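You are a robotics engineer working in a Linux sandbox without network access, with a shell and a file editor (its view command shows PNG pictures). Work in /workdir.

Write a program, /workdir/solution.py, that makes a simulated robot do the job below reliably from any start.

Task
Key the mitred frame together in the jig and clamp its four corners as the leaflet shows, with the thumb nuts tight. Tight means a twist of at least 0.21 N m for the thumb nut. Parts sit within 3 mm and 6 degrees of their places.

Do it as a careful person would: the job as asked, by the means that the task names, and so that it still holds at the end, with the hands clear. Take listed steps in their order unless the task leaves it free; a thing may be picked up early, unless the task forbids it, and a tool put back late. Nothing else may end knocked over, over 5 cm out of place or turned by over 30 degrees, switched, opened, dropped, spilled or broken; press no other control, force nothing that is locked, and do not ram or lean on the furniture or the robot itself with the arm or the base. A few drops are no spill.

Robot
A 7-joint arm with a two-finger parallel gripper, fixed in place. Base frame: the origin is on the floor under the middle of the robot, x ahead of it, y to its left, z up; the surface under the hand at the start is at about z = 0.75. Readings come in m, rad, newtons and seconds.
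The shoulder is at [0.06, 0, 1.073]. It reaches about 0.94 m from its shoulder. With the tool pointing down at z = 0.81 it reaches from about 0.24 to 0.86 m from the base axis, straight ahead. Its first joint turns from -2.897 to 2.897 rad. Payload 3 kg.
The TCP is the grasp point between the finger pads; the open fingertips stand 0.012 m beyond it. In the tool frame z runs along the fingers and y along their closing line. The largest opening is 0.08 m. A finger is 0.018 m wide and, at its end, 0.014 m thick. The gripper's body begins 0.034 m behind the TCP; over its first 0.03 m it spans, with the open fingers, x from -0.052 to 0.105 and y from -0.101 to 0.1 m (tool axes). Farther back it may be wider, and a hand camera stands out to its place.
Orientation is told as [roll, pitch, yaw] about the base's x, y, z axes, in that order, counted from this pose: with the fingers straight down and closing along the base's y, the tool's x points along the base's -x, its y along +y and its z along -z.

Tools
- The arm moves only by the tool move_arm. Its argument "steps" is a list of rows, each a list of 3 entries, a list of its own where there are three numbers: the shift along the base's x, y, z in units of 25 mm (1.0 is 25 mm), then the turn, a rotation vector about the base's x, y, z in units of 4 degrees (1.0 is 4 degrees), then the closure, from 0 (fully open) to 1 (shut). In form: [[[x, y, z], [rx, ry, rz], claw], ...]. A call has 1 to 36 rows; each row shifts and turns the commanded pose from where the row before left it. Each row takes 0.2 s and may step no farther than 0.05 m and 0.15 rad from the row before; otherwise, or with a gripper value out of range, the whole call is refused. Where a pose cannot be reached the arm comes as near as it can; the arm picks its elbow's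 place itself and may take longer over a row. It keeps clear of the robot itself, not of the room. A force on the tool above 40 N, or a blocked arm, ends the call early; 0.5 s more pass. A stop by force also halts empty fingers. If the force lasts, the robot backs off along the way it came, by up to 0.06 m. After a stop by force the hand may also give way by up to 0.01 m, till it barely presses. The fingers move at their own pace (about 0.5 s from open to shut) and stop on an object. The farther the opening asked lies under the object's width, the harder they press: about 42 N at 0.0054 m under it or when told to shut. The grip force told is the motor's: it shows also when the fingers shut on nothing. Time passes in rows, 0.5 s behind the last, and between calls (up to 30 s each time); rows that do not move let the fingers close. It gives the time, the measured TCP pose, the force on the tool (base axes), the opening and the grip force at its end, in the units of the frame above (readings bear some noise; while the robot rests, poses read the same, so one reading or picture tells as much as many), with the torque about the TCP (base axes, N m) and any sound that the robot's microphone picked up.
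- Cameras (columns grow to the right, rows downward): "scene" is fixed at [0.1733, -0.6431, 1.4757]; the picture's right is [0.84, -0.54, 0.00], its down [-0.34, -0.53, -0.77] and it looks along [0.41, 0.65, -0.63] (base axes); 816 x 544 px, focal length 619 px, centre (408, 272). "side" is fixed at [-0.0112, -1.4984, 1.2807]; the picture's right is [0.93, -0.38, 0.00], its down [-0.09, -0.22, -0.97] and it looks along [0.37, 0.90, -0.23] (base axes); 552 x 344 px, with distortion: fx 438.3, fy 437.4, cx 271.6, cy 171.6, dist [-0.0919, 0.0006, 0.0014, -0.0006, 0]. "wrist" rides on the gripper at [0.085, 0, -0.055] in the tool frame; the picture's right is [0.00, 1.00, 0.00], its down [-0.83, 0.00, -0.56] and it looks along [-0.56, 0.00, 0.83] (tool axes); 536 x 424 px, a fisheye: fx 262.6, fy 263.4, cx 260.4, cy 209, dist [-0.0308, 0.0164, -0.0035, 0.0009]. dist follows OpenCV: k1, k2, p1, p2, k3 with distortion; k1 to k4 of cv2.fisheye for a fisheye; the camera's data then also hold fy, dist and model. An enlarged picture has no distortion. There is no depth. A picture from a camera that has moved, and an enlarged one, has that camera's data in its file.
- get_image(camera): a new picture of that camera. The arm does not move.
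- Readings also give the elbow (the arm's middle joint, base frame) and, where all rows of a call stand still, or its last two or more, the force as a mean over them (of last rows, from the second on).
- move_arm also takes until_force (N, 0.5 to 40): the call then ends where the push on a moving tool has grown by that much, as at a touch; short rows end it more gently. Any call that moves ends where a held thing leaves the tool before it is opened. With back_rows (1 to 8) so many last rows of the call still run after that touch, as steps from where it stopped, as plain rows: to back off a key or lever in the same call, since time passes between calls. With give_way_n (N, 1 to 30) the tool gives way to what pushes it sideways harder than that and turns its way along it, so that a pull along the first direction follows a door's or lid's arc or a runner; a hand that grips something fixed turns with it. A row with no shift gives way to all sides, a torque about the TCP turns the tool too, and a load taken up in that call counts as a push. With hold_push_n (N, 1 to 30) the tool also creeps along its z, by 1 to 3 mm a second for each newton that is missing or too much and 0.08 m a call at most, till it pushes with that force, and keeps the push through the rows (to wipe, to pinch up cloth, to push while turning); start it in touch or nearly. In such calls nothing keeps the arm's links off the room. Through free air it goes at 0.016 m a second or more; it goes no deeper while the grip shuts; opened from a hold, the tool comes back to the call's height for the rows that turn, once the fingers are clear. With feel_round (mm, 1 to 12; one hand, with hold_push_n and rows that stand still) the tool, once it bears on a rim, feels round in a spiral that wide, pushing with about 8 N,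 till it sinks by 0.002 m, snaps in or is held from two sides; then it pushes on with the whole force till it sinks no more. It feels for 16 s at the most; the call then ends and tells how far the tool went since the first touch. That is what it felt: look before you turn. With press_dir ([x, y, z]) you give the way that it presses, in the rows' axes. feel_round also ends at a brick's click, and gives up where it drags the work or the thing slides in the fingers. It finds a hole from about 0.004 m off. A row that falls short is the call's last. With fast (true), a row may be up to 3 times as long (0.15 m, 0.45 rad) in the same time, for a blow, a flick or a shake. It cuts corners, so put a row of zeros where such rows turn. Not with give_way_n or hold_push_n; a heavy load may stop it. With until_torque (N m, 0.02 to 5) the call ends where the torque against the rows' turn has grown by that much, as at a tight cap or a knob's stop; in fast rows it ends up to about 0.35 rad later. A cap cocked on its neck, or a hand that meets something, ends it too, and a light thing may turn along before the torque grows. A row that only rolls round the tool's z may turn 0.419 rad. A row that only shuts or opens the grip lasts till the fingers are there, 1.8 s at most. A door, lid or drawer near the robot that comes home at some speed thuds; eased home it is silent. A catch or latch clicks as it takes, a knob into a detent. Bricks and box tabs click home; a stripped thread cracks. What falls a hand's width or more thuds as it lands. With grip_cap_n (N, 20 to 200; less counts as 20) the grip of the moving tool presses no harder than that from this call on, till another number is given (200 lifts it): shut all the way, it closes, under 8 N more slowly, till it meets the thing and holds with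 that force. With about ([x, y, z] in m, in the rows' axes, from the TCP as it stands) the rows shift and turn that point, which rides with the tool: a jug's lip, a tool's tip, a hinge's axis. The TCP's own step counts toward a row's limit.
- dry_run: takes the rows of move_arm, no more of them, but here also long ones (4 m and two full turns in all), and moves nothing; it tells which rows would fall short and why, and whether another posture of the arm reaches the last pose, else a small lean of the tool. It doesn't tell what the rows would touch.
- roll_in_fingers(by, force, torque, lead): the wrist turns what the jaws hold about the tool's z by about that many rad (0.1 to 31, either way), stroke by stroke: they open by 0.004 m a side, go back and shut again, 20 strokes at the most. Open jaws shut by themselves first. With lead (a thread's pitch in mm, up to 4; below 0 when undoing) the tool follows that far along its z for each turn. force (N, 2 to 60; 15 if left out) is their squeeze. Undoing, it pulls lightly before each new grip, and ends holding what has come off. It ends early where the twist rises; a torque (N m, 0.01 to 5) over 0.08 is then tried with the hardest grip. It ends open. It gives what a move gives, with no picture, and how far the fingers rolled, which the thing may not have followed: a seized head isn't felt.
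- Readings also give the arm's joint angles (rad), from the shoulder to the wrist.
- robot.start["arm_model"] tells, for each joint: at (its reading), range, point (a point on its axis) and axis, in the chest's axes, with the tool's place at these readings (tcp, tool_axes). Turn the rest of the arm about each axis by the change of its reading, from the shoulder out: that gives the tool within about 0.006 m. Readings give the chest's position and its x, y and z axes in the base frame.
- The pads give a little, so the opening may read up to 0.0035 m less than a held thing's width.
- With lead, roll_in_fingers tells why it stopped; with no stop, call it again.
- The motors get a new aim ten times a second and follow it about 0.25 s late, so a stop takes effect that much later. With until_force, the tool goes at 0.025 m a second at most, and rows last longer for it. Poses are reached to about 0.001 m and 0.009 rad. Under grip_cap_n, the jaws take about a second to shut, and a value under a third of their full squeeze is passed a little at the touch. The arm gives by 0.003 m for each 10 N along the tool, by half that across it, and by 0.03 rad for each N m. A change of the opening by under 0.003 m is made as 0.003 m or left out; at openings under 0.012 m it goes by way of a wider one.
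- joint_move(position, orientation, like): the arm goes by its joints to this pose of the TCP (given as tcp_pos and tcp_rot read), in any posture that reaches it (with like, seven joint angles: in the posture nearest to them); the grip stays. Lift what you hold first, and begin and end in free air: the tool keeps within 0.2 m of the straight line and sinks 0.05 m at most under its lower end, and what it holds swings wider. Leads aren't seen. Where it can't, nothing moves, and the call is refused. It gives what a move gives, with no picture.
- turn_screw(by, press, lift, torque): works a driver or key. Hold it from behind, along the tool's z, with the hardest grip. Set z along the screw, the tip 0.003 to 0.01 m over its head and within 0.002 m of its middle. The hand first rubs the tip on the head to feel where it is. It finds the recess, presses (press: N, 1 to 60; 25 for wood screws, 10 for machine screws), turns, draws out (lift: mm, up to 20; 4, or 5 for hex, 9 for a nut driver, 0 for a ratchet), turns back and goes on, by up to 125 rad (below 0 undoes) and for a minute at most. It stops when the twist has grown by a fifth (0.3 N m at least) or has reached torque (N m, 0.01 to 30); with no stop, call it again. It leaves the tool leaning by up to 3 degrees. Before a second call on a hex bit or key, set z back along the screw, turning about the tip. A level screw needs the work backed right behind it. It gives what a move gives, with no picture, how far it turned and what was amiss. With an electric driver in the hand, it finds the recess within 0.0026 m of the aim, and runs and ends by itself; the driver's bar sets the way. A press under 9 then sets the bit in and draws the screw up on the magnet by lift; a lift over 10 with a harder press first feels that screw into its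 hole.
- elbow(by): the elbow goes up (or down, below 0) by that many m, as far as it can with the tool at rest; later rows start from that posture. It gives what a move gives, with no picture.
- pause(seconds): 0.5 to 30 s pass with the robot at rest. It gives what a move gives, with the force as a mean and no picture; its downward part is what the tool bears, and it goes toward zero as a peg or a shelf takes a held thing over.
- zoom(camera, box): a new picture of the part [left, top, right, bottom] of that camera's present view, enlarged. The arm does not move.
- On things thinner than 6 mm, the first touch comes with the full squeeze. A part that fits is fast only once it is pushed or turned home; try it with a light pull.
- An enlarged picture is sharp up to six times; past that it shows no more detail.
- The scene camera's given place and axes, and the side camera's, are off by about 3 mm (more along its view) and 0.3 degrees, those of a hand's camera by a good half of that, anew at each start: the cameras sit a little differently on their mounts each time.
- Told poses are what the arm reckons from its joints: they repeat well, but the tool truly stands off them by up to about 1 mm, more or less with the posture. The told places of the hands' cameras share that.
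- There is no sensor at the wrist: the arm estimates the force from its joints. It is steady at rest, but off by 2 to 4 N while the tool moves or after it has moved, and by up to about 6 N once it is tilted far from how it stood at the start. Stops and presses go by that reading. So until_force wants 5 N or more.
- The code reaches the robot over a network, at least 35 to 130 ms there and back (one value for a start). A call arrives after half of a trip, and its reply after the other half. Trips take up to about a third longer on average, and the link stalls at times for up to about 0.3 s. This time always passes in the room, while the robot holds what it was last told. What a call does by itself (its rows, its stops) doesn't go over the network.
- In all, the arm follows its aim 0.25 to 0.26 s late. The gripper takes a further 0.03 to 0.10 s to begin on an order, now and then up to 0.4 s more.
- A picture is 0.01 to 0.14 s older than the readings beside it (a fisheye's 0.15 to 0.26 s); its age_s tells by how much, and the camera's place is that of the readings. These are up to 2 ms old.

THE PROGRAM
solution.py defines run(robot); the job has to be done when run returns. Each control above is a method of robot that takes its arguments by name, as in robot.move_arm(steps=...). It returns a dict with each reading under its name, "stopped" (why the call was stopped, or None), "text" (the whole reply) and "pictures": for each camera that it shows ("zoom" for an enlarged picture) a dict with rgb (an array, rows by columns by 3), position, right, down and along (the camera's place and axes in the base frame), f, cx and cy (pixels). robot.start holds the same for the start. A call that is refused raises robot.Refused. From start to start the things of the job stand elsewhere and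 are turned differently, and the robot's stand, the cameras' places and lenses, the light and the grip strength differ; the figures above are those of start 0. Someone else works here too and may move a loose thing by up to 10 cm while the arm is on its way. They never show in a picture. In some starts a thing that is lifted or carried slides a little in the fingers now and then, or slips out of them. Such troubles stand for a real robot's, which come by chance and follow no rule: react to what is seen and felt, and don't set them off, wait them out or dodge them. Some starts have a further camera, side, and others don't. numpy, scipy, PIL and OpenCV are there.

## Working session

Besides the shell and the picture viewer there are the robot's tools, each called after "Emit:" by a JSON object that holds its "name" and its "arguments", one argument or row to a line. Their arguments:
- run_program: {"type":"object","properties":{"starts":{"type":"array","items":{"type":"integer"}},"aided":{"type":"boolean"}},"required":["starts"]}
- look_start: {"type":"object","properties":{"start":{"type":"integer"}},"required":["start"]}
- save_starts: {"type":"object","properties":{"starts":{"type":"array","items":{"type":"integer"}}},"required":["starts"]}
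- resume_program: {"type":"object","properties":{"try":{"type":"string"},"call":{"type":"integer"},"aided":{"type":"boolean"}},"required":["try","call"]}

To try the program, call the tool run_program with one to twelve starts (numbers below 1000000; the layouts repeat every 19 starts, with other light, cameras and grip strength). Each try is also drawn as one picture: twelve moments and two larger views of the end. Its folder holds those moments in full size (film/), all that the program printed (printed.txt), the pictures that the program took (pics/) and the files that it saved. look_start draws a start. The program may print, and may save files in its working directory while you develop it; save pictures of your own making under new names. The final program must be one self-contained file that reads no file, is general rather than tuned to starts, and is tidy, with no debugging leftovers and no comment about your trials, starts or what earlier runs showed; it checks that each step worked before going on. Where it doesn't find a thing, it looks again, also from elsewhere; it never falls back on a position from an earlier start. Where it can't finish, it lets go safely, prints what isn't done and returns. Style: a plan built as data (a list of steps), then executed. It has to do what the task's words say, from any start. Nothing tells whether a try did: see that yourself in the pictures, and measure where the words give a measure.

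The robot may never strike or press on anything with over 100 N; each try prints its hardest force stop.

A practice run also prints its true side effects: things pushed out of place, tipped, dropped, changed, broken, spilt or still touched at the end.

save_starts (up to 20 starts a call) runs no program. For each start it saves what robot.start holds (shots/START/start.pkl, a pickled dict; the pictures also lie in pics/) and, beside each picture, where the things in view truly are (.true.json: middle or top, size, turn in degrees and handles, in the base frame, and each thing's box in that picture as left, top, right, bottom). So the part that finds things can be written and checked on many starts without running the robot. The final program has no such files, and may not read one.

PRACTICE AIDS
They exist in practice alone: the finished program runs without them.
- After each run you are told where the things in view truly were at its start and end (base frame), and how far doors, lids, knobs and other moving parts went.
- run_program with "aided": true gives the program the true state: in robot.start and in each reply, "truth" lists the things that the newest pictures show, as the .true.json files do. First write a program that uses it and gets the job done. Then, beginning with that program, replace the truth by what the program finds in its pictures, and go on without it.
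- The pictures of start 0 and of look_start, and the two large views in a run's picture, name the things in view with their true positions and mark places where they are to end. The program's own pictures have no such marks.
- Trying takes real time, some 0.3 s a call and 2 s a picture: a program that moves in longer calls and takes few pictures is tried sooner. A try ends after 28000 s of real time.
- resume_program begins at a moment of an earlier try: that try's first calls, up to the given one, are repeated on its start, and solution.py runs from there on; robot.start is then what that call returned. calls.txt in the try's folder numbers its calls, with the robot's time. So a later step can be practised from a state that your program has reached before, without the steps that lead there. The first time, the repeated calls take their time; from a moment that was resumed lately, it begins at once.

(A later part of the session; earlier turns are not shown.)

```bash
cd /workdir && cat src/c_vision.py
```

```text
# --------------------------------------------------------------------------- pictures

class View:
    """A picture and the camera that took it; the pose's axes are right, down and along."""

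    def __init__(self, rgb, pose, focal, centre, fisheye=None, hand=None, opening=FULL_OPENING):
        self.rgb, self.pose, self.fisheye = rgb, pose, fisheye
        self.focal, self.centre = np.array(focal, float), np.array(centre, float)
        self.size = np.array(rgb.shape[1::-1])
        self.hand, self.opening = hand, opening
        self.blur = float(np.clip(0.6 + focal[0] / 3000, 0.7, 1.3))

    @property
    def eye(self):
        return self.pose[:3, 3]

    @cached_property
    def smooth(self):
        return cv2.GaussianBlur(self.rgb.astype(np.float32), (0, 0), self.blur)

    @cached_property
    def grain(self):
        """The usual size of a slope in the picture where there is no edge."""
        return max(0.3, float(np.percentile(np.linalg.norm(np.diff(self.smooth[::5], axis=1), axis=2), 40)))

    @cached_property
    def fingers(self):
        return hand_shape(self.opening)

    def project(self, points):
        local = (np.asarray(points) - self.eye) @ self.pose[:3, :3]
        if self.fisheye is None:
            return local[..., :2] / np.maximum(local[..., 2:], 1e-4) * self.focal + self.centre
        off_axis = np.linalg.norm(local[..., :2], axis=-1, keepdims=True) + 1e-12
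        angle = np.arctan2(off_axis, local[..., 2:]).clip(0, 1.6)
        bent = angle * np.polyval([*self.fisheye[::-1], 1], angle ** 2)
        return local[..., :2] / off_axis * bent * self.focal + self.centre

    def motion(self, points):
        """The points' pixels, and how these move (2 by 3) as the points do."""
        pixels = self.project(points)
        return pixels, np.stack([self.project(points + step) - pixels for step in np.eye(3) * 1e-5], -1) / 1e-5

    def scale(self, point):
        """Pixels to the metre at a point."""
        return float(np.sqrt(np.prod(np.linalg.svd(self.motion(np.array([point]))[1][0], compute_uv=False))))

    def covers(self, points):
        pixels = self.project(points)
        inside = ((pixels > 4) & (pixels < self.size - 4)).all(-1)
        if self.fisheye is not None:
            inside &= np.linalg.norm((pixels - self.centre) / self.focal, axis=-1) < 1.0
        return inside

    def shows(self, points, hiders=()):
        """Which points are in the picture, with neither the hand nor a hider (shape, pose) before them."""
        seen = self.covers(points)
        for shape, pose in [*hiders, (self.fingers, self.hand)]:
            back = inverse(pose)
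            seen[seen] = ~shape.hides(carry(back, points[seen]), carry(back, self.eye))
        return seen

    def edges(self, shape, pose, hiders=(), most=500, creases=True):
        """The body's edge points that show, their directions, and which of them are on its outline."""
        points, directions, outline = shape.seen_from(carry(inverse(pose), self.eye))
        points = carry(pose, points)
        keep = np.flatnonzero(self.shows(points, hiders) & (outline | creases))
        keep = keep[np.linspace(0, len(keep) - 1, min(most, len(keep))).astype(int)]
        return points[keep], directions[keep] @ pose[:3, :3].T, outline[keep]


def sample(image, pixels):
    pixels = (pixels - 0.5).astype(np.float32)
    return cv2.remap(image, pixels[..., 0], pixels[..., 1], cv2.INTER_LINEAR, borderMode=cv2.BORDER_REPLICATE)


def across(motion, directions):
    """Unit vectors of the picture, along and across edges of these directions."""
    along = unit(np.einsum("nij,nj->ni", motion, directions) + 1e-12)
    return along, along[:, ::-1] * [1, -1]


# --------------------------------------------------------------------------- fitting shapes to pictures

@dataclass
class Marks:
    """Edge points of a model, each with how far along its normal the picture has that edge."""
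    points: np.ndarray
    normals: np.ndarray
    offsets: np.ndarray     # NaN where no edge was found
    pixel: np.ndarray       # the size of a pixel there
    outline: np.ndarray

    def levers(self, pivot):
        """How the offsets change as the body shifts and turns in the pivot's axes."""
        axes = pivot[:3, :3]
        return np.c_[self.normals @ axes, np.cross(self.points - pivot[:3, 3], self.normals) @ axes]

    @staticmethod
    def joined(several):
        return Marks(*(np.concatenate(column) for column in zip(*(vars(marks).values() for marks in several))))


def find_edges(view, points, directions, outline, reach):
    """Looks across each edge, as far as reach, for the picture's edge."""
    if not len(points):
        return Marks(points, points, np.zeros(0), np.zeros(0), outline)
    pixels, motion = view.motion(points)
    along, normal = across(motion, directions)
    gain = np.einsum("ni,nij->nj", normal, motion)
    pixel = 1 / np.linalg.norm(gain, axis=1)
    limit = np.clip(reach / pixel, 2.0, 40.0)[:, None]
    steps, asides = span(limit.max() + 4, 0.5), span(4.5, 1.5) * view.blur
    line = pixels[:, None] + normal[:, None] * steps[:, None]
    strips = np.array([sample(view.smooth, line + along[:, None] * aside) for aside in asides])
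    profile, askew = strips.mean(0), np.linalg.norm(np.tensordot(asides / (asides @ asides), strips, 1), axis=2)
    slope = np.linalg.norm(profile[:, 2:] - profile[:, :-2], axis=2)
    before, here, after, steps = slope[:, 5:-7], slope[:, 6:-6], slope[:, 7:-5], steps[7:-7]
    clearness = here - np.minimum(slope[:, :-12], slope[:, 12:]) - 2 * askew[:, 7:-7]
    peaks = (here >= before) & (here > after) & (clearness > 1.4 * view.grain) & (abs(steps) <= limit)
    merit = peaks * np.sqrt(abs(clearness)) * np.exp(-0.7 * (steps / limit) ** 2)
    best = (np.arange(len(points)), merit.argmax(1))
    finer = 0.25 * (before[best] - after[best]) / np.minimum(before[best] - 2 * here[best] + after[best], -1e-6)
    offsets = np.where(merit[best] > 0, (steps[best[1]] + finer) * pixel, np.nan)
    return Marks(points, gain * pixel[:, None], offsets, pixel, outline)


def settle_on(marks, levers, spread, so_far, reach):
    """The small move that lays the marks on their edges; it sets outliers aside and heeds the spread."""
    found = np.isfinite(marks.offsets)
    levers, offsets, pixel = levers[found] * spread, marks.offsets[found], marks.pixel[found]
    trust = np.where(marks.outline[found], 1, 0.3) / (0.4 * pixel + 0.05 * MM) ** 2 / 8
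    so_far = so_far / np.maximum(spread, 1e-12)
    step = np.zeros(len(spread))
    for tolerance in np.geomspace(reach, max(reach / 4, 0.3 * MM), 6):
        weights = trust / (1 + ((offsets - levers @ step) / np.maximum(tolerance, 0.7 * pixel)) ** 2) ** 2
        normal = levers.T @ (levers * weights[:, None]) + np.eye(len(spread))
        step = np.linalg.solve(normal, levers.T @ (weights * offsets) - so_far)
    return step * spread


def nudge(pivot, move):
    """The motion, in the base frame, of a shift and a turn that are given in the pivot's axes."""
    return pivot @ frame(move[:3], turn(move[3:])) @ inverse(pivot)


def leeway(x=0, y=0, z=0, roll=0, pitch=0, yaw=0):
    """How far a pose may be off, from mm and degrees."""
    return np.array([x * MM, y * MM, z * MM, roll * DEG, pitch * DEG, yaw * DEG])


def mark_bodies(views, bodies, hiders, reach, creases):
    return Marks.joined([find_edges(view, *view.edges(*body, [*hiders, *bodies[:i], *bodies[i + 1:]],
                                                      creases=creases), reach)
                         for view in views for i, body in enumerate(bodies)])


def support_of(views, bodies, hiders=()):
    """The share of the bodies' outline that the pictures confirm."""
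    marks = mark_bodies(views, bodies, hiders, 0.8 * MM, False)
    close = abs(marks.offsets) < np.maximum(0.35 * MM, 0.9 * marks.pixel)
    return close.sum() / max(len(close), 40 * len(views) - 15)


def fit(views, bodies, pivot, spread, hiders=(), reach=2 * MM):
    """The motion that lays the bodies (shape, pose), moved as one, on the pictures, and its support."""
    move = np.zeros(6)
    for reach in [*np.geomspace(reach, 0.6 * MM, 4), 0.5 * MM]:
        moved = [(shape, nudge(pivot, move) @ pose) for shape, pose in bodies]
        marks = mark_bodies(views, moved, hiders, reach, reach < 0.7 * MM)
        move += settle_on(marks, marks.levers(shifted(pivot, pivot[:3, :3] @ move[:3])), spread, move, reach)
    motion = nudge(pivot, move)
    return motion, support_of(views, [(shape, motion @ pose) for shape, pose in bodies], hiders)


def edge_field(view, point, step):
    """For each pixel, twice the bearing of the edge there, as a vector that is the longer the clearer it is.

    It is blurred so that a search in such steps, near that point, misses no edge."""
    blur = step * view.scale(point)
    image = cv2.GaussianBlur(view.rgb.astype(np.float32), (0, 0), max(0.6, blur / 2))
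    dy, dx = np.gradient(image, axis=(0, 1))
    xx, yy, xy = (dx * dx).sum(2), (dy * dy).sum(2), (dx * dy).sum(2)
    strength = xx + yy + (6 * view.grain / max(1.0, blur)) ** 2
    return cv2.GaussianBlur(np.dstack([(xx - yy) / strength, 2 * xy / strength]), (0, 0), max(0.5, blur / 2))


def scan(views, shape, poses, shifts, step, hiders=(), best=3):
    """Tries poses at shifts, the same or each its own, against the pictures' edges; gives the best shifted poses."""
    fields = [edge_field(view, carry(poses[0], shape.middle), step) for view in views]
    found = []
    for pose, shifts in zip(poses, np.broadcast_to(shifts, (len(poses), *shifts.shape[-2:]))):
        scores, count = np.zeros(len(shifts)), 0
        for view, field in zip(views, fields):
            points, directions, _ = view.edges(shape, pose, hiders, most=30 + 60 // len(views), creases=False)
            if len(points) >= 15:
                x, y = across(view.motion(points)[1], directions)[1].T
                there = sample(field, view.project(points + shifts[:, None]))
                scores += np.einsum("snk,nk->s", there, np.c_[x * x - y * y, 2 * x * y])
                count += len(points)
        if count:
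            found.append((scores.max() / max(count, 30 * len(views)), shifted(pose, shifts[scores.argmax()])))
    return [pose for _, pose in sorted(found, key=lambda entry: -entry[0])[:best]]


def fit_lying(views, shape, pose, hiders=(), reach=2 * MM):
    """Fits a body that keeps its height and lies as it does; gives (support, pose)."""
    pivot = frame(carry(pose, shape.middle))
    motion, support = fit(views, [(shape, pose)], pivot, leeway(5, 5, yaw=10), hiders, reach)
    return support, motion @ pose


def spun(shape, pose, angle):
    """The pose turned about the upright through the body's middle."""
    return nudge(frame(carry(pose, shape.middle)), leeway(yaw=angle / DEG)) @ pose


def search_lying(views, shape, pose, shifts, swing, step, hiders=()):
    """Looks for a body at these shifts from a pose and within a swing of it; gives (support, pose)."""
    poses = [spun(shape, pose, angle) for angle in span(swing, 1.6 * step / shape.radius)]
    fits = [fit_lying(views, shape, guess, hiders, step) for guess in scan(views, shape, poses, shifts, step, hiders)]
    return max(fits, key=lambda entry: entry[0], default=(0.0, pose))


def fit_freely(views, shape, pose, hiders, reach):
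    """Fits a body that may shift and turn every way; gives (support, pose)."""
    swing = 5 * MM / shape.radius / DEG
    motion, support = fit(views, [(shape, pose)], pose @ frame(shape.middle), leeway(4, 4, 4, 12, swing, swing),
                          hiders, reach)
    return support, motion @ pose


def attitudes(kind):
    """Rotations that cover all the ways in which a part can lie."""
    step = np.pi / 2 / max(6, round(kind.shape.radius / (7 * MM)))
    yaws = np.arange(0, 6.28, step)
    angles = [(yaw, tilt, spin)
              for tilt in np.arange(0, np.pi / (2 if kind.two_sided else 1) + step / 2, step)
              for spin in np.linspace(0, kind.period, max(1, round(kind.period * np.sin(tilt) / step)), endpoint=False)
              for yaw in yaws]
    return Rotation.from_euler("ZYZ", angles).as_matrix()


def search_freely(views, kind, hull, hiders):
    """Looks for a part that lies in any way where the hull has room for it; gives (support, pose)."""
    shape, step = kind.shape, hull.step
    poses, shifts = hull.best_fillings(shape, attitudes(kind))
    fits = [fit_freely(views, shape, guess, hiders, 1.3 * step)
            for guess in scan(views, shape, poses, shifts, step, best=20)]
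    fits = [fit_freely(views, shape, pose, hiders, 2 * MM) for _, pose in sorted(fits, key=lambda entry: -entry[0])[:4]]
    return max(fits, key=lambda entry: entry[0], default=(0.0, poses[0]))


def square(half, step):
    return grid(span(half, step), span(half, step), [0])


def calibrate(views, jig):
    """The jig's pose and the hand camera's error, from pictures of the jig taken at several yaws."""
    spread = np.r_[leeway(10, 10, 0.3, 0.05, 0.05, 5), leeway(2, 2, 2, 0.2, 0.2, 0.2)]
    told, move = [view.pose for view in views], np.zeros(12)
    for reach in [*np.geomspace(5 * MM, 0.6 * MM, 6), 0.6 * MM]:
        pose, error = nudge(jig, move[:6]) @ jig, frame(move[6:9], turn(move[9:]))
        for view, camera in zip(views, told):
            view.pose = camera @ error
        marks = [mark_bodies([view], [(JIG, pose)], [(STUDS, pose)], reach, False) for view in views]
        levers = np.vstack([np.c_[seen.levers(pose), -seen.levers(view.pose)] for seen, view in zip(marks, views)])
        move += settle_on(Marks.joined(marks), levers, spread, move, reach)
    return pose, error


# --------------------------------------------------------------------------- the table from above

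class TopView(View):
    """A picture redrawn as if its camera looked straight down, with maps of the colours of the job."""
    CELL = 2 * MM

    def __init__(self, view, table_colour=None, reach=0.42):
        cells = int(2 * reach / self.CELL)
        depth = view.eye[2] - TABLE - 15 * MM
        ahead = view.pose[:3, 2] * [1, 1, 0] * 0.15
        middle = np.array([*view.eye[:2], TABLE + 15 * MM]) + ahead
        offsets = (np.arange(cells) + 0.5 - cells / 2) * self.CELL
        self.ground = middle + np.dstack([*np.meshgrid(offsets, -offsets), np.zeros((cells, cells))])
        super().__init__(sample(view.rgb, view.project(self.ground)), frame(view.eye, np.diag([1.0, -1.0, -1.0])),
                         [depth / self.CELL] * 2, cells / 2 - ahead[:2] * [1, -1] / self.CELL,
                         hand=view.hand, opening=view.opening)
        self.source = view
        coarse = self.ground[2::4, 2::4]
        shown = view.shows(coarse.reshape(-1, 3)).reshape(coarse.shape[:2]).astype(np.uint8)
        self.valid = cv2.resize(cv2.erode(shown, np.ones((3, 3))), (cells, cells), interpolation=cv2.INTER_NEAREST) > 0
        self.logs = np.log(self.smooth + 8)
        self.table_colour = self.usual_colour() if table_colour is None else table_colour
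        self.colours = self.sort_colours()

    def covers(self, points):
        return super().covers(points) & self.source.covers(points)

    def usual_colour(self):
        usual = self.valid & (self.logs[..., 0] - self.logs[..., 2] < 0.42)
        usual &= self.logs.mean(2) < np.percentile(self.logs.mean(2)[usual], 30) + 0.35
        return np.median(self.logs[usual], 0)

    def sort_colours(self):
        """Each colour is judged against the table's own, which takes out the camera's cast."""
        logs = self.logs - self.table_colour
        light, redness, yellowness = logs.mean(2), logs[..., 0] - logs[..., 1], logs[..., 1] - logs[..., 2]
        glossy, warm = light > 0.1, yellowness > 0.65 * redness - 0.07
        colours = {"red": (redness > np.where(glossy, 0.3, 0.42)) & (yellowness < 0.4 * redness),
                   "orange": (redness > 0.1 + 0.27 * yellowness) & (yellowness > np.where(glossy, 0.05, 0.22)) & warm,
                   "green": redness < -0.2,
                   "white": (light > 0.42) & (abs(redness) < 0.2) & (yellowness < 0.14)}
        levels = np.clip(light * 60 + 128, 0, 255).astype(np.uint8)
        plain = self.valid & (light < 0.4) & ~colours["red"] & ~colours["orange"]
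        around = cv2.medianBlur(np.where(plain, levels, 128).astype(np.uint8), 35)
        colours["dark"] = (levels < around - 15.0) & ~colours["red"] & ~colours["orange"]
        return {name: mask & self.valid for name, mask in colours.items()}

    def on_level(self, cells, z):
        """Where the rays through these cells meet a level."""
        return self.eye + (self.ground[cells] - self.eye) * (self.eye[2] - z) / (self.eye[2] - self.ground[0, 0, 2])

    def footprint(self, bodies, margin=0.0, flanks=True):
        """The cells that bodies (shape, pose) cover in the picture, or else only their tops."""
        mask = np.zeros(self.valid.shape, np.uint8)
        for shape, pose in bodies:
            for prism in shape.solids:
                corners = [(*corner, z) for corner in prism.outline for z in [prism.high] + flanks * [prism.low]]
                pixels = self.project(carry(pose, corners)).clip(-5000, 5000)
                cv2.fillConvexPoly(mask, cv2.convexHull(pixels.astype(np.int32)), 1)
        size = 2 * int(margin / self.CELL) + 1
        return cv2.dilate(mask, cv2.getStructuringElement(cv2.MORPH_ELLIPSE, (size, size))) > 0

    def depth(self, mask):
        """How deep in a mask each cell lies; outside it, below 0."""
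        inside, outside = (cv2.distanceTransform(side.astype(np.uint8), cv2.DIST_L2, 5) for side in (mask, ~mask))
        return (inside - outside) * self.CELL

    def patches(self, mask, least):
        """The connected patches of a mask that have at least this area, each as a mask, the largest first."""
        mask = cv2.morphologyEx(mask.astype(np.uint8), cv2.MORPH_OPEN, np.ones((3, 3)))
        count, labels, stats, _ = cv2.connectedComponentsWithStats(mask)
        areas = stats[:, cv2.CC_STAT_AREA] * self.CELL ** 2
        return [labels == k for k in sorted(range(1, count), key=lambda k: -areas[k]) if areas[k] >= least]


class Hull:
    """The space round a spot in cells, each with a vote from every view that shows a colour there."""

    def __init__(self, tops, colour, news, bodies, spot, size, step):
        """news: for each view, where that colour is not accounted for by the known bodies."""
        sides, heights = span(size + 0.05, step), np.arange(TABLE - step / 2, TABLE + 0.09, step)
        self.step, self.cells = step, grid(sides + spot[0], sides + spot[1], heights)
        self.counts = np.array([len(sides), len(sides), len(heights)])
        empty = self.cells[:, 2] > TABLE
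        for shape, pose in bodies:
            local = carry(inverse(pose), self.cells)
            near = empty & ((local > shape.extents[:, 0]) & (local < shape.extents[:, 1])).all(1)
            empty[near] = ~shape.holds(local[near])
        self.votes = empty * self.count([np.where(top.valid, top.colours[colour], 0.5) for top in tops], tops)
        fresh = empty * self.count(news, tops)
        labels = ndimage.label((fresh > max(1.5, fresh.max() - 0.6)).reshape(self.counts))[0].ravel()
        self.blob = self.cells[labels == 1 + np.bincount(labels, minlength=2)[1:].argmax()]

    def count(self, masks, tops):
        return sum(sample(cv2.morphologyEx(mask.astype(np.float32), cv2.MORPH_CLOSE, np.ones((5, 5))),
                          top.project(self.cells.reshape(self.counts[0], -1, 3))) for mask, top in zip(masks, tops)).ravel()

    def best_fillings(self, shape, attitudes):
        """The poses with which a shape fills the hull best, at the blob, and for each the shifts worth a closer try."""
        misfit = attitudes @ np.cov(shape.bulk.T) @ attitudes.transpose(0, 2, 1) - np.cov(self.blob.T)
        attitudes = attitudes[np.argsort(np.linalg.norm(misfit, axis=(1, 2)))[:2500]]
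        distance = np.linalg.norm(self.cells - self.blob.mean(0), axis=1)
        near = cKDTree(self.blob).query(self.cells, distance_upper_bound=4 * self.step)[0] < np.inf
        middles = np.argsort(distance + ~near + (self.votes < self.votes.max() - 1.6))[:2500]
        points = shape.bulk[np.linspace(0, len(shape.bulk) - 1, 60).astype(int)] - shape.middle
        strides = np.array([self.counts[1] * self.counts[2], self.counts[2], 1])
        fills = np.array([self.votes.take(middles + (np.rint(points @ axes.T / self.step).astype(int) @ strides)[:, None],
                                          mode="clip").mean(0) for axes in attitudes])
        best = np.argsort(-fills.max(1))[:900]
        places = self.cells[middles][np.argsort(-fills[best], axis=1)[:, :300]]
        poses = [frame(place[0], axes) @ frame(-shape.middle) for place, axes in zip(places, attitudes[best])]
        return poses, places - places[:, :1]
```

```bash
cd /workdir && cat src/d_arm.py src/e_bench.py
```

```text
# --------------------------------------------------------------------------- the arm

SHOULDER = np.array([0.06, 0.0, 1.073])
ROLL_RANGE = (-108 * DEG, 198 * DEG)    # the hand's yaw, counted from the bearing of its place
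STILL = [0.0, 0.0, 0.0]


def hand_pose(place, yaw, lean=STILL):
    """Fingers down, turned by yaw and then leant by a level rotation vector."""
    return frame(place, turn(lean) @ turn((0, 0, yaw)) @ FINGERS_DOWN)


def bearing(place):
    return np.arctan2(place[1] - SHOULDER[1], place[0] - SHOULDER[0])


def yaw_and_lean(hand):
    """The inverse of hand_pose, with the yaw that the wrist's range has."""
    lean = turn_onto(-UP, hand[:3, 2])
    middle = bearing(hand[:3, 3]) + np.mean(ROLL_RANGE)
    return middle + wrap(yaw_of(turn(-lean) @ hand[:3, :3] @ FINGERS_DOWN) - middle), lean


def wrist_of(hand):
    """Where the forearm ends."""
    flange = hand[:3, 3] - 0.207 * hand[:3, 2]
    return flange + 0.088 * unit((SHOULDER - flange) @ hand[:3, :2] @ hand[:3, :2].T)


def roll_of(hand):
    return yaw_and_lean(hand)[0] - bearing(hand[:3, 3])


def reach_left(hand):
    """By how much the arm could still stretch or fold with the hand there; below 0 it cannot."""
    stretch = np.linalg.norm(wrist_of(hand) - SHOULDER)
    return min(0.719 - stretch, stretch - 0.24)


def ease_of(hand):
    """Below 0 where the arm cannot take the pose; up to 1 where it has room to spare."""
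    roll = roll_of(hand)
    return min(reach_left(hand) / 0.02, (roll - ROLL_RANGE[0]) / 0.5, (ROLL_RANGE[1] - roll) / 0.5, 1.0)


def between(start, goal, stride=0.04, swing=0.13, ease=True):
    """The poses of a straight move, the goal included, on which the wrist stays in its range."""
    (yaw_a, lean_a), (yaw_b, lean_b) = yaw_and_lean(start), yaw_and_lean(goal)
    way = goal[:3, 3] - start[:3, 3]
    turned = np.hypot(yaw_b - yaw_a, np.linalg.norm(lean_b - lean_a))
    count = max(1, int(np.ceil(max(np.linalg.norm(way) / stride, turned / swing) - 1e-6)))
    weights = np.r_[0.4, np.ones(count - 1), 0.6] if ease and count > 1 else np.ones(count)
    return [hand_pose(start[:3, 3] + way * share, yaw_a + (yaw_b - yaw_a) * share, lean_a + (lean_b - lean_a) * share)
            for share in np.cumsum(weights) / weights.sum()]


class Setback(Exception):
    """Something went wrong that another go may mend."""


class Arm:
    """The robot's controls, with all poses in the frame in which its hand camera is told."""

    def __init__(self, robot):
        self.robot, self.reading = robot, robot.start
        self.lens = robot.start["pictures"]["wrist"]
        self.camera_error = np.eye(4)   # the camera's true pose, from its told one
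        self.offset = np.zeros(3)       # the hand's place as its camera tells it, from the TCP's reading
        self.goal = self.hand           # where the rows have sent the hand; each picture sets it right
        self.closure = 0.0

    @property
    def hand(self):
        axes = Rotation.from_euler("xyz", self.reading["tcp_rot"]).as_matrix()
        return frame(self.reading["tcp_pos"] + self.offset, axes @ FINGERS_DOWN)

    @property
    def opening(self):
        return self.reading["gripper_width"]

    @property
    def twist(self):
        """How hard the thing in the fingers resists being turned clockwise."""
        return self.reading["wrist_torque"][2]

    @property
    def wound_up(self):
        """Whether the upper arm has twisted far from its plain posture, as it does little by little."""
        return abs(self.reading["joint angles"][2]) > 0.95

    def call(self, control, **arguments):
        """Runs a control that leaves the hand wherever it ends."""
        try:
            self.reading = control(**arguments)
        except self.robot.Refused as refusal:
            raise Setback(f"the robot refused a call ({refusal})") from refusal
        self.goal = self.hand

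    def run(self, poses, rest=0, **options):
        """Goes through the poses, a row for each; tells whether it got to the end."""
        poses = [self.goal, *poses]
        rows = [[((b[:3, 3] - a[:3, 3]) / 0.025).tolist(), (turn_between(a, b) / (4 * DEG)).tolist(), self.closure]
                for a, b in zip(poses, poses[1:])] + [[STILL, STILL, self.closure]] * rest
        for first in range(0, len(rows), 36):
            self.call(self.robot.move_arm, steps=rows[first:first + 36], **options)
            if self.reading["stopped"]:
                if 'asked' not in self.reading['stopped'] and 'sank' not in self.reading['stopped']: log('STOPPED', self.reading['stopped'], self.hand[:3, 3], self.reading['contact_force'])  #dev
                return False
        self.goal = poses[-1]
        return True

    def move(self, *goals):
        """Goes straight from goal to goal and comes to rest; tells whether it got to the end."""
        return self.run([pose for a, b in zip([self.goal, *goals], goals) for pose in between(a, b)], rest=2)

    def feel_to(self, goal, force=6.0):
        """A slow move that ends at a touch; tells whether it got to the goal untouched."""
        return self.run(between(self.goal, goal, 4 * MM, ease=False), until_force=force)

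    def roll(self, angle, step=24 * DEG, **options):
        """Turns the hand about the upright through its TCP; tells whether it got to the end."""
        count = int(np.ceil(abs(angle) / step - 1e-6))
        pivot = frame(self.goal[:3, 3])
        return self.run([nudge(pivot, leeway(yaw=share * angle / DEG)) @ self.goal
                         for share in np.arange(1, count + 1) / count], rest=2, **options)

    def unwind(self):
        """Goes back to the plain posture and to the same pose, for which the hand needs free air."""
        joints, ahead = self.reading["joint angles"], bearing(self.hand[:3, 3])
        plain = [ahead, joints[1] * np.cos(joints[0] - ahead), 0, joints[3], 0, joints[5], -roll_of(self.hand)]
        self.call(self.robot.joint_move, position=self.reading["tcp_pos"], orientation=self.reading["tcp_rot"],
                  like=[float(angle) for angle in plain])
        log('unwound', np.array(joints), np.array(self.reading['joint angles']))  #dev

    def set_opening(self, opening):
        self.closure = float(np.clip(1 - opening / FULL_OPENING, 0, 1))

    def grip(self, opening):
        self.set_opening(opening)
        self.run([], rest=1)

    def view_from(self, picture):
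        told = frame(picture["position"], np.array([picture["right"], picture["down"], picture["along"]]).T)
        told[:3, :3] = Rotation.from_matrix(told[:3, :3]).as_matrix()
        hand = self.goal = told @ inverse(MOUNT)
        self.offset = hand[:3, 3] - self.reading["tcp_pos"]
        return View(picture["rgb"], told @ self.camera_error, (picture["f"], picture.get("fy", picture["f"])),
                    (picture["cx"], picture["cy"]), picture["dist"] if picture.get("model") == "fisheye" else None,
                    hand, self.opening)

    def look(self):
        return self.view_from(self.robot.get_image(camera="wrist")["pictures"]["wrist"])

    def zoom(self, points, margin=5 * MM):
        """An enlarged picture of the points and a margin round them, as far as the camera has them in view."""
        lens = self.lens
        whole = View(lens["rgb"], self.hand @ MOUNT @ self.camera_error, (lens["f"], lens["fy"]),
                     (lens["cx"], lens["cy"]), lens["dist"])
        points = np.reshape(points, (-1, 3))
        pixels = whole.project((points[:, None] + np.vstack([np.eye(3), -np.eye(3)]) * margin).reshape(-1, 3))
        low, high = (np.clip(end, [40, 0], whole.size - [40, 30]) for end in (pixels.min(0), pixels.max(0)))
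        half = np.clip((high - low).max() / 2, 32, 170)
        middle = np.clip((low + high) / 2, half, whole.size - half)
        window = [int(value) for value in (*(middle - half), *(middle + half))]
        return self.view_from(self.robot.zoom(camera="wrist", box=window)["pictures"]["zoom"])


# --------------------------------------------------------------------------- what is known of the table

LEAST_AREA = {"orange": 30e-4, "red": 8e-4, "dark": 2.4e-4}     # of a patch of colour that may be a part


class Bench:
    """The jig, the leaflet, the parts that lie about and the parts that are fitted."""

    def __init__(self):
        self.jig = self.leaflet = None
        self.loose = []
        self.fitted = {}        # for each filled slot, its part's pose in the jig's axes

    def stock(self, kind):
        return [part for part in self.loose if part.kind is kind]

    def neighbours(self, parts):
        """The other loose parts that lie within a finger's room of these."""
        points = np.vstack([np.zeros((0, 3))] + [part.bulk for part in parts])
        return [part for part in self.loose
                if part not in parts and gap(points, part.pose, part.kind.shape.extents[None]) < 0.024]

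    def lacking(self):
        """The kinds of the parts that are not accounted for, one for each."""
        known = [part.kind for part in self.loose] + [slot.kind for slot in self.fitted]
        return [kind for kind in KINDS for _ in range(kind.count - known.count(kind))]

    def missing(self):
        """How many things are not accounted for."""
        return len(self.lacking()) + (self.leaflet is None)

    def assembly(self, but=None):
        return [(slot.kind.shape, self.jig @ pose) for slot, pose in self.fitted.items() if slot is not but]

    def bodies(self, but=None):
        """Everything on the table as (shape, pose), save one loose part or one slot's part."""
        fixed = [(shape, self.jig) for shape in (JIG, STUDS, JIG_PLATE)] if self.jig is not None else []
        fixed += [(LEAFLET, self.leaflet)] if self.leaflet is not None else []
        return fixed + self.assembly(but) + [part.body for part in self.loose if part is not but]

    def hiders(self, point, eye, but=None):
        """The bodies that may stand between the eye and what is round a point."""
        way = unit(eye - point)
        return [(shape, pose) for shape, pose in self.bodies(but) if shape not in (JIG, LEAFLET)
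                and np.linalg.norm(np.cross(carry(pose, shape.middle) - point, way)) < shape.radius + 0.06]

    def obstacles(self, but=None):
        return np.vstack([np.zeros((0, 3))] + [carry(pose, shape.bulk) for shape, pose in self.bodies(but)])

    def on_table(self, points):
        x, y, _ = np.moveaxis(points, -1, 0)
        return (x > 0.215) & (x < 1.07) & (abs(y - self.jig[1, 3]) < 0.615)

    def over_plate(self, point):
        return (abs(carry(inverse(self.jig), point)[:2]) < JIG_PLATE.extents[:2, 1]).all()

    def level_at(self, point):
        """How high the table or the jig's plate is there."""
        return self.jig[2, 3] - (0 if self.over_plate(point) else PLATE)

    def stands(self, part):
        """Whether a part is known to be upright on the table or the plate."""
        return part.pose[2, 2] > 1 - 1e-5 and abs(part.pose[2, 3] - self.level_at(part.middle)) < 0.5 * MM

    def set_level(self, part):
        """Takes a part that is all but upright on the table or the plate to be just that."""
        shape, level = part.kind.shape, self.level_at(part.middle)
        foot = carry(part.pose, shape.corners[shape.corners[:, 2] == 0])
        if part.pose[2, 2] > 0.997 and abs(foot[:, 2] - level).max() < 2.7 * MM:
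            part.pose = flat(*part.middle[:2], level, yaw_of(part.pose)) @ frame(-shape.middle * [1, 1, 0])

    def unexplained(self, top, colour):
        """Where a view from above has a colour that no known thing of that colour accounts for."""
        others = [JIG, JIG_PLATE, *(kind.shape for kind in KINDS if kind.colour != colour)]
        known = [body for body in self.bodies() if body[0] not in others]
        return top.colours[colour] & self.on_table(top.ground) & ~top.footprint(known, 4 * MM)


def gap(obstacles, pose, boxes, most=0.03):
    """The least distance from the obstacles to boxes whose extents are given in the pose's axes."""
    local = carry(inverse(pose), obstacles)
    local = local[((local > boxes[..., 0].min(0) - most) & (local < boxes[..., 1].max(0) + most)).all(1), None]
    outside = np.maximum(boxes[..., 0] - local, local - boxes[..., 1]).clip(0)
    return float(np.sqrt((outside ** 2).sum(2).min(initial=most ** 2)))


def room_for(obstacles, hand, opening):
    """The least distance from the table and the obstacles to the hand and the forearm."""
    wrist, boxes = wrist_of(hand), hand_boxes(opening)
    return min(lowest(hand, boxes) - TABLE, gap(obstacles, hand, boxes),
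               gap(obstacles, flat(*wrist, bearing(wrist)), FOREARM))


def lowest(pose, boxes):
    return pose[2, 3] + (boxes * pose[2, :3, None]).min(2).sum(1).min()


def find_leaflet(top, jig):
    """The leaflet's pose, from the near edge of the white sheet behind the jig; None if it does not show."""
    white = top.colours["white"] & ~top.footprint([(JIG_PLATE, jig)], 6 * MM) & (top.ground[..., 0] > jig[0, 3])
    sheet = np.any([np.zeros_like(white), *top.patches(white, 0.002)], 0)
    rows = np.flatnonzero(sheet.any(1))
    if len(rows) < 100:
        return None
    foot = top.on_level((rows, sheet[rows].argmax(1)), LEAFLET_FOOT)

    def along_line(yaw):
        local = carry(flat(0, 0, 0, -yaw), foot)
        near = abs(local[:, :1] - local[:, 0]) < 2.5 * MM
        return local[near[near.sum(1).argmax()]]

    yaw = max(span(0.5, 0.008), key=lambda yaw: len(along_line(yaw)))
    line = along_line(yaw)
    guess = flat(0, 0, 0, yaw) @ frame((line.min(0) + line.max(0)) / 2) @ LEAFLET_LEAN
    support, pose = fit_lying([top.source], LEAFLET, guess, [(JIG_PLATE, jig)], 12 * MM)
    return pose if support > 0.5 else None


def recognise(view, top, patch, colour, bench):
    """The part that best explains a patch of colour and an enlarged view of it, if one does."""
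    middle = top.ground[patch].mean(0)
    depth = top.depth(patch)
    hiders = bench.hiders(middle, view.eye)
    found = []
    for kind in (kind for kind in KINDS if kind.colour == colour):
        every = 2 if kind.shape.radius > 0.05 else 1
        spots = top.ground[::every, ::every][depth[::every, ::every] > min(kind.core, depth.max() / 2)]
        if len(spots):
            guess = frame([*(middle - kind.shape.middle)[:2], bench.level_at(middle)])
            support, pose = search_lying([view], kind.shape, guess, spots - middle, kind.period / 2,
                                         every * top.CELL, hiders)
            filled = top.colours[colour][top.footprint([(kind.shape, pose)])].mean()
            log('  patch', colour, middle, patch.sum(), kind.name, support, filled)  #dev
            if support > 0.55 and filled > (0.35 if colour == "dark" else 0.8):
                found.append(Part(kind, pose, support, doubtful=True))
    best = max(found, key=lambda part: part.support * part.kind.shape.radius ** 0.5, default=None)
    if best: snap(view, [best.body], 'id_%.2f' % best.support, hiders)  #dev
    return best


class Eyes:
    """Keeps the bench up to date with the hand's camera."""

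    def __init__(self, arm, bench):
        self.arm, self.bench = arm, bench
        self.table_colour = TopView(arm.view_from(arm.lens)).table_colour

    def from_above(self):
        return TopView(self.arm.look(), self.table_colour)

    def spot_jig(self):
        """The jig's rough pose, from its green pad; None if it does not show."""
        top = self.from_above()
        for patch in top.patches(top.colours["green"], 0.008):
            guess = flat(*top.on_level(patch, TABLE + PLATE + FENCE).mean(0)[:2], TABLE + PLATE)
            support, pose = search_lying([top.source], JIG, guess, square(0.03, 3 * MM), np.pi / 2, 3 * MM)
            log('jig', support, pose[:3, 3], yaw_of(pose))  #dev
            if support > 0.5:
                return pose
        return None

    def take_stock(self, near=0.5):
        """Checks the loose parts in view that are no farther than near, and adds new ones that stand upright.

        Gives the spot, the colour and the depth of each patch that is left unexplained."""
        bench, top = self.bench, self.from_above()
        if bench.leaflet is None:
            bench.leaflet = find_leaflet(top, bench.jig)
        for part in list(bench.loose):
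            if np.linalg.norm(part.middle - top.eye) < min(near, 0.42):
                self.still_there(part, top.source)
        close = bench.on_table(top.ground) & (np.linalg.norm(top.ground - top.eye, axis=2) < near + 0.06)
        free = close & ~top.footprint([body for body in bench.bodies() if body[0] is not JIG_PLATE], 4 * MM)
        for colour, least in LEAST_AREA.items():
            waiting = top.patches(top.colours[colour] & free, least)
            while waiting:
                patch = waiting.pop(0)
                part = self.identify(top, patch, colour, near)
                if part:
                    bench.loose.append(part)
                    free &= ~top.footprint([part.body], 4 * MM)
                    if (patch & ~free).any():
                        waiting += top.patches(patch & free, least)
        for body in [(JIG_PLATE, bench.jig), *bench.assembly()]:
            close &= top.footprint([body], flanks=False) | ~top.footprint([body], 2 * MM)
        return [(top.ground[patch].mean(0), colour, top.depth(patch).max())
                for colour in {kind.colour for kind in bench.lacking()}
                for patch in top.patches(bench.unexplained(top, colour) & close, 0.7 * LEAST_AREA[colour])]

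    def still_there(self, part, view):
        """Whether a picture leaves it possible that a loose part lies where it did; if not, it is struck off."""
        hiders = self.bench.hiders(part.middle, view.eye, part)
        shape, pose = part.body
        outline = shape.seen_from(carry(inverse(pose), view.eye))[2].sum()
        if len(view.edges(shape, pose, hiders, creases=False)[0]) > 0.6 * outline:
            support, found = fit_lying([view], shape, pose, hiders, 3 * MM)
            log('  still', part.kind.name, support, np.linalg.norm(found[:3, 3] - pose[:3, 3]) * 1e3)  #dev
            moved, distance = np.linalg.norm([carry(found, shape.middle), view.eye] - part.middle, axis=1)
            if support < 0.65 - distance or moved > 4 * MM + distance / 100:
                log('gone', part.kind.name, part.middle, support, moved * 1e3, distance)  #dev
                self.bench.loose.remove(part)
        return part in self.bench.loose

    def identify(self, top, patch, colour, near):
        """The upright part that a patch of colour shows, found in an enlarged picture; None if it shows none."""
        middle = top.ground[patch].mean(0)
        cut_off = cv2.dilate(patch.astype(np.uint8), np.ones((5, 5))) & ~top.valid
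        thin = not cv2.erode(patch.astype(np.uint8), np.ones((5, 5))).any()
        if np.linalg.norm(middle - top.eye) > near or cut_off.sum() > 5 or thin:
            return None
        view = self.arm.zoom(top.ground[patch], 15 * MM)
        return recognise(view, top, patch, colour, self.bench)

    def pin_down(self, part):
        """Measures a loose part from close by; tells whether it is there, and strikes it off if not."""
        shape, pose = part.body
        view = self.arm.zoom(carry(pose, shape.corners), 8 * MM) if shape.radius < 0.05 else self.arm.look()
        hiders = self.bench.hiders(part.middle, view.eye, part)
        part.support, part.pose = search_lying([view], shape, pose, square(4 * MM, MM), 3 * DEG, MM, hiders)
        log('pin', part.kind.name, part.support, mv(part.pose @ inverse(pose), pose))  #dev
        snap(view, [part.body], 'pin', hiders)  #dev
        if part.support < (0.6 if self.bench.stands(part) else 0.45):
            self.bench.loose.remove(part)
        return part in self.bench.loose

    def find_held(self, view, part):
        """The pose of the part in the hand. If it has slid, its pose in the hand's axes is set right too."""
        shape, pose = part.kind.shape, view.hand @ part.pose
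        motion, part.support = fit([view], [(shape, pose)], view.hand, leeway(3, 1, 0.4, 0.3, 0.5, 1), reach=2.5 * MM)
        log(' held %.2f' % part.support, part.kind.name, mv(motion, view.hand), 'w', view.opening * 1e3)  #dev
        if part.support > 0.7:
            return motion @ pose
        dump('held', view, KINDS.index(part.kind), part.pose, self.bench)  #dev
        found = motion @ pose
        poses = [nudge(view.hand, leeway(pitch=angle / DEG)) @ pose for angle in span(0.5, 1.6 * MM / shape.radius)]
        shifts = grid(span(12 * MM, MM), [0], np.arange(-2, 13, 2) * MM) @ view.hand[:3, :3].T
        to_beat = part.support + 0.1
        for guess in scan([view], shape, poses, shifts, MM):
            motion, support = fit([view], [(shape, guess)], view.hand, leeway(3, 1, 3, 0.3, 3, 1))
            log('  slid? %.2f' % support, mv(motion @ guess @ inverse(pose), view.hand))  #dev
            if support > to_beat:
                found, part.support, to_beat = motion @ guess, support, support
                part.pose = inverse(view.hand) @ found
        return found

    def centre_on(self, slot):
        """The level shift from where a nut on its stud is thought to be to where a new picture shows it."""
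        bench = self.bench
        pose = bench.jig @ bench.fitted[slot]
        view = self.arm.zoom(carry(pose, NUT.shape.corners), 8 * MM)
        support, found = search_lying([view], NUT.shape, pose, square(3 * MM, MM), NUT.period / 2, MM)
        log(' centre', support, mv(found @ inverse(pose), pose))  #dev
        return (found - pose)[:3, 3] * (support > 0.6)

    def in_place(self, slot):
        """Whether a new picture shows a fitted part in its place."""
        bench, shape = self.bench, slot.kind.shape
        pose = bench.jig @ bench.fitted[slot]
        views = [self.arm.look()]
        if shape.radius < 0.05:
            views.append(self.arm.zoom(carry(pose, shape.corners), 25 * MM))
        others, studs = [(JIG, bench.jig), *bench.assembly(but=slot)], (STUDS, bench.jig)
        shift, seen = fit(views, others, pose, leeway(1.5, 1.5, 0.4, 0.03, 0.03, 0.3), [(shape, pose), studs])
        hiders, pose = [(body, shift @ at) for body, at in [*others, studs]], shift @ pose
        support, found = fit_lying(views, shape, pose, hiders)
        log(' check', slot.name, 'jig %.2f' % seen, 'part %.2f' % support, mv(found @ inverse(pose), pose))  #dev
        snap(views[-1], [(shape, found), *hiders[:-1]], 'check', hiders[-1:])  #dev
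        off = np.linalg.norm(carry(found, shape.middle) - carry(pose, shape.middle))
        return support > 0.55 and off < 2.5 * MM and (slot.kind is NUT or abs(turn_between(pose, found)[2]) < 5 * DEG)


def make_out(tops, views, spot, kinds, bench):
    """The part of one of these kinds that lies in any way near a spot, from views from several sides; or None."""
    size, colour = max(kind.shape.radius for kind in kinds), kinds[0].colour
    step = (3 if size < 0.03 else 4) * MM
    near = [(shape, pose) for shape, pose in bench.bodies()
            if shape is not LEAFLET and gap(spot[None], pose, shape.extents[None], 1) < size + 0.03]
    hiders = [body for body in near if body[0] is not JIG]
    found = []
    for kind in kinds:
        guess = frame([*(spot - kind.shape.middle)[:2], bench.level_at(spot)])
        _, guess = search_lying(views, kind.shape, guess, square(5 * step, step / 2), kind.period / 2, step, hiders)
        found.append(Part(kind, *fit_freely(views, kind.shape, guess, hiders, 2 * MM)[::-1]))
    log('  standing', [round(part.support, 2) for part in found])  #dev
    if max(part.support for part in found) < (0.85 if size < 0.05 else 0.78):
        hull = Hull(tops, colour, [bench.unexplained(top, colour) for top in tops], near, spot, size, step)
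        if len(hull.blob) > 12:
            found += [Part(kind, *search_freely(views, kind, hull, hiders)[::-1]) for kind in kinds]
    best = max(found, key=lambda part: part.support)
    log('make out', best.kind.name, best.support, best.middle, 'up', best.pose[2, :3])  #dev
    for view in views: snap(view, [best.body], 'stray_%.2f' % best.support, hiders)  #dev
    bench.set_level(best)
    return best if best.support > 0.48 else None
```

```bash
cd /workdir && cat src/f_grips.py src/h_plan.py
```

```text
# --------------------------------------------------------------------------- choosing grips and ways

LEANS = np.array([-30, -25, -20, -10, 0, 10, 20, 30, 35, 40, 45, 50]) * DEG     # of the hand, about its closing line
UPS = np.array([-UP @ turn((0, lean, 0)) @ turn((tilt, 0, 0)) for lean in LEANS for tilt in span(0.7, 5 * DEG)])


@dataclass
class Grip:
    part: Part
    hand: np.ndarray
    width: float        # the part's size between the shut fingers
    breadth: float      # its size between them before they shut
    merit: float
    askew: tuple = (0, 0, 0)    # the turn that they give it as they shut
    opening: float = FULL_OPENING

    @cached_property
    def hold(self):
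        """The hand's pose in the part's axes, once the fingers have shut."""
        return inverse(nudge(frame(self.part.middle), np.r_[STILL, self.askew]) @ self.part.pose) @ self.hand


def likes(kind, pose):
    """All poses in which a part of that kind looks as it does in this one."""
    return [pose @ flat(0, 0, 0, k * kind.period) for k in range(round(2 * np.pi / kind.period))]


def working_grips(part):
    """The upright grips with which a part can be fitted."""
    kind = part.kind
    turns = np.arange(0, 2 * np.pi - 1e-6, min(kind.period, np.pi))
    return [Grip(part, part.pose @ hand_pose(kind.grip_at, kind.closing - np.pi / 2 + angle) @ frame((slide * MM, 0, 0)),
                 kind.width, kind.width, -0.04 * rank)
            for angle in turns for rank, slide in enumerate(kind.slides)]


def closing_lines(part):
    """The lines, not too steep, along which the fingers can shut on a part: (line, how far askew, drawback)."""
    kind = part.kind
    side = min(kind.period / 2, np.pi / 2)
    lines = [([np.cos(angle), np.sin(angle), 0], side / 2, 0.4 * (abs(wrap(angle - kind.closing, 2 * side)) > 0.1))
             for angle in np.arange(0, 6.2, side)] + [(UP, 0.3, 0), (-UP, 0.3, 0)]
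    lines = [(part.pose[:3, :3] @ line, askew, drawback) for line, askew, drawback in lines]
    return [entry for entry in lines if abs(entry[0][2]) < 0.66]


def best_up(kind, hold, width):
    """The way, in a held part's axes, to point up as it is set down, and that way's drawback.

    It is as near the part's own upright as the hand allows, with little height left to fall."""
    ups = np.vstack([UP, UPS @ hold[:3, :3].T])
    boxes = hand_boxes(width + 8 * MM)
    hand_low = ups @ hold[:3, 3] + (boxes * (ups @ hold[:3, :3])[:, None, :, None]).min(3).sum(2).min(1)
    low = (kind.shape.corners @ ups.T).min(0)
    drawbacks = (np.arccos(ups[:, 2].clip(-1, 1)) + 15 * (ups @ kind.shape.middle - low)
                 + np.maximum(1.5 - (hand_low - low) / MM, 0))
    return ups[drawbacks.argmin()], drawbacks.min()


def rough_grips(part):
    """Grips that are good enough to carry a part elsewhere: leaning ones, and ones that close askew.

    The less of a tipped part's tilt a grip lets the hand take out, the lower its merit."""
    kind, grips = part.kind, []
    corners, bulk, middle = carry(part.pose, kind.shape.corners), part.bulk, part.middle
    half_height = np.ptp(kind.shape.extents[abs(part.pose[2, :3]).argmax()]) / 2
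    for line, most_askew, drawback in closing_lines(part):
        width = np.ptp(corners @ line)
        for twist, tilt in itertools.product(span(most_askew, 15 * DEG), span(10 * DEG, 5 * DEG)):
            upright = hand_pose(middle, np.arctan2(line[1], line[0]) - np.pi / 2 + twist)
            if np.ptp(corners @ upright[:3, 1]) > FULL_OPENING - 12 * MM:
                continue
            for lean, slide, rise in itertools.product(LEANS, kind.slides, (3 * MM, 9 * MM, 27 * MM)):
                hand = upright @ frame((slide * MM, 0, 0), turn((0, lean, 0)) @ turn((tilt, 0, 0)))
                short = np.clip(15 * MM - reach_left(hand), 0, 11 * MM)
                hand = shifted(hand, short * unit(SHOULDER - hand[:3, 3]) @ hand[:3, ::2] @ hand[:3, ::2].T)
                hand = raised(hand, middle[2] - half_height + rise - lowest(hand, hand_boxes(width + 10 * MM)))
                pads = carry(hand, grid([-9 * MM, 9 * MM], [-width / 2, width / 2], [FINGERTIP]))[:, 2]
                if reach_left(hand) < 0 or middle[2] + half_height - pads.reshape(2, 2).min(0).max() < 7 * MM:
                    continue
                grip = Grip(part, hand, width, np.ptp(corners @ hand[:3, 1]), 0, turn_onto(line, hand[:3, 1]))
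                grip.merit = -(drawback + 1.5 * np.linalg.norm(grip.askew) + abs(tilt) + 0.7 * abs(lean)
                               + abs(slide) / 200 + 8 * rise + 3 * best_up(kind, grip.hold, width)[1])
                if gap(bulk, hand, PALM) > 2 * MM:
                    grips.append(grip)
    return grips


def best_grip(grips, obstacles, also=lambda grip: 1.0):
    """The best grip that the arm can take without touching anything; also() rates what it is good for."""
    for grip in grips:
        grip.merit += ease_of(grip.hand) / 2 - sum(abs(grip.hold - hold).max() < 4 * MM for hold in grip.part.tried)
    best, best_merit = None, -np.inf
    for grip in sorted(grips, key=lambda grip: -grip.merit):
        hand = grip.hand
        if grip.merit + 1.5 <= best_merit or ease_of(hand) < 0.1:
            continue
        room, grip.opening = max((min(room_for(obstacles, hand, opening), (opening - grip.breadth) / 2), opening)
                                 for opening in grip.breadth + np.array([5, 8, 12]) * MM)
        use = also(grip) if room > 1.2 * MM else -1
        merit = grip.merit + min(room / (5 * MM), 1) + use / 2
        if use > 0 and merit > best_merit:
            best, best_merit = grip, merit
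    if best is not None:
        best.merit = best_merit
    return best


def best_place(kind, place, hold, obstacles):
    """Of a place's likes the one that suits the hold best, as (ease, pose); the ease is below 0 if none does."""
    boxes = hand_boxes(kind.width + 8 * MM)
    rated = sorted(((ease_of(pose @ hold), pose) for pose in likes(kind, place)), key=lambda entry: -entry[0])
    return next(((ease, pose) for ease, pose in rated if gap(obstacles, pose @ hold, boxes) > 0.5 * MM), (-1, place))


def free_stroke(point, obstacles):
    """The widest clockwise stroke of an upright hand at a point, in sixths of a turn: (first yaw, angle)."""
    yaws = bearing(point) + np.mean(ROLL_RANGE) + span(140 * DEG, 10 * DEG)
    rooms = np.array([gap(obstacles, hand_pose(point, yaw), PALM) for yaw in yaws])
    for sixths in (4, 3, 2, 1):
        runs = np.lib.stride_tricks.sliding_window_view(rooms, 6 * sixths + 3).min(1)
        first = np.argmax(runs - abs(np.arange(len(runs)) - len(runs) / 2) * 1e-5)
        if runs[first] > 7 * MM or sixths == 1:
            if sixths < 4: log(' stroke', sixths * 60, 'room', runs[first] * 1e3, quiet=False)  #dev
            return yaws[first + 6 * sixths + 2], sixths * 60 * DEG


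def free_spot(bench, kind, hold, width, near):
    """A pose for a held part, near a pose of the hand, where it is easy to grip again; None if there is none."""
    lying = frame(axes=turn(turn_onto(best_up(kind, hold, width)[0], UP))) @ frame(-kind.shape.middle)
    lying, obstacles = raised(lying, TABLE - carry(lying, kind.shape.corners)[:, 2].min()), bench.obstacles()
    spots = grid(np.arange(0.37, 0.7, 0.03), bench.jig[1, 3] + span(0.48, 0.03), [0])
    spots = spots[np.linalg.norm(spots, axis=1) < 0.69]
    room = cKDTree(obstacles[:, :2]).query(spots[:, :2])[0] - min(kind.shape.radius, 0.06)
    order = np.argsort(np.linalg.norm(spots[:, :2] - near[:2, 3], axis=1) - 10 * np.minimum(room, 0.045))
    for spot in spots[order[:60]]:
        poses = [flat(*spot, yaw) @ lying for yaw in span(np.pi, 20 * DEG)]
        for pose in sorted(poses, key=lambda pose: abs(roll_of(pose @ hold) - roll_of(near))):
            hands = [pose @ hold, *(hand_pose(pose[:3, 3] + UP * 0.02, yaw_of(pose) + kind.closing + side)
                                    for side in (-np.pi / 2, np.pi / 2))]
            if (min(ease_of(hand) for hand in hands) > 0.7 and gap(obstacles, pose, kind.shape.extents[None]) > 0.022
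                    and gap(obstacles, hands[0], hand_boxes(FULL_OPENING)) > 6 * MM):
                return pose
    return None


def vantage(hand, obstacles):
    """The pose, moved towards the middle of the arm's range as far as is needed to take it safely."""
    way = [0.5, 0, TABLE + 0.3] - hand[:3, 3]
    poses = (shifted(hand, way * share) for share in np.linspace(0, 1, 25))
    return next((pose for pose in poses if ease_of(pose) > 0.3 and room_for(obstacles, pose, FULL_OPENING) > 0.02), None)


def at_height(hand, z):
    return raised(hand, max(0, z - hand[2, 3]))


def drawn_in(hand):
    """The pose moved towards the robot, clear of the leaflet."""
    return shifted(hand, [min(0, 0.66 - hand[0, 3]), 0, 0])


def plan_way(start, goal, loads, obstacles):
    """Waypoints up, across and down, on the lowest clear way. loads: (pose in the hand's axes, boxes)."""
    def room(way):
        poses = [pose for a, b in zip(way, way[1:]) for pose in between(a, b, 0.015, 0.12, ease=False)]
        if min(ease_of(pose) for pose in poses) < 0:
            return -1
        return min(gap(obstacles, pose @ at, boxes) for pose in poses for at, boxes in loads)

    hang = max(end[2, 3] - lowest(end @ at, boxes) for end in (start, goal) for at, boxes in loads)
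    ways = []
    for floor in (0.052, 0.08, 0.11):
        up, over = (at_height(end, TABLE + floor + hang) for end in (start, goal))
        for detour in ([], [drawn_in(up)], [drawn_in(over)], [drawn_in(up), drawn_in(over)]):
            way = [up, *detour, over]
            ways.append((room(way), way + [goal]))
            if ways[-1][0] > 13 * MM:
                return ways[-1][1]
    log('tight way', max(w[0] for w in ways), start[:3, 3], yaw_and_lean(start), reach_left(start), goal[:3, 3], yaw_and_lean(goal), reach_left(goal))  #dev
    return max(ways, key=lambda entry: entry[0])[1]


# --------------------------------------------------------------------------- the plan

@dataclass
class Step:
    name: str
    action: Callable
    arguments: tuple = ()
    tries: int = 3


PLAN = [Step("find the jig", Worker.find_jig),
        Step("look over the table", Worker.survey),
        *(Step(f"fit the {slot.name}", Worker.fit_part, (slot,), 10) for slot in SLOTS if slot.kind is not NUT),
        *(Step(f"screw on the {slot.name}", Worker.fit_nut, (slot,), 10) for slot in SLOTS if slot.kind is NUT)]


def carry_out(worker, step):
    """Tries a step until it works; tells whether it did."""
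    checkpoint(worker, step)  #dev
    for _ in range(step.tries):
        try:
            step.action(worker, *step.arguments)
            return True
        except Setback as setback:
            print(f"{step.name}: {setback}")
            log('SETBACK', step.name, setback)  #dev
    return False


def run(robot):
    worker = Worker(robot)
    worker, first = dev_worker(robot)  #dev
    left = list(itertools.dropwhile(lambda step: carry_out(worker, step), PLAN))  #final
    left = list(itertools.dropwhile(lambda step: carry_out(worker, step), PLAN[first:]))  #dev
    carry_out(worker, Step("move clear", Worker.withdraw))
    left = left[:1]  #dev
    print("Not done: " + "; ".join(step.name for step in left) if left else "Done.")
```

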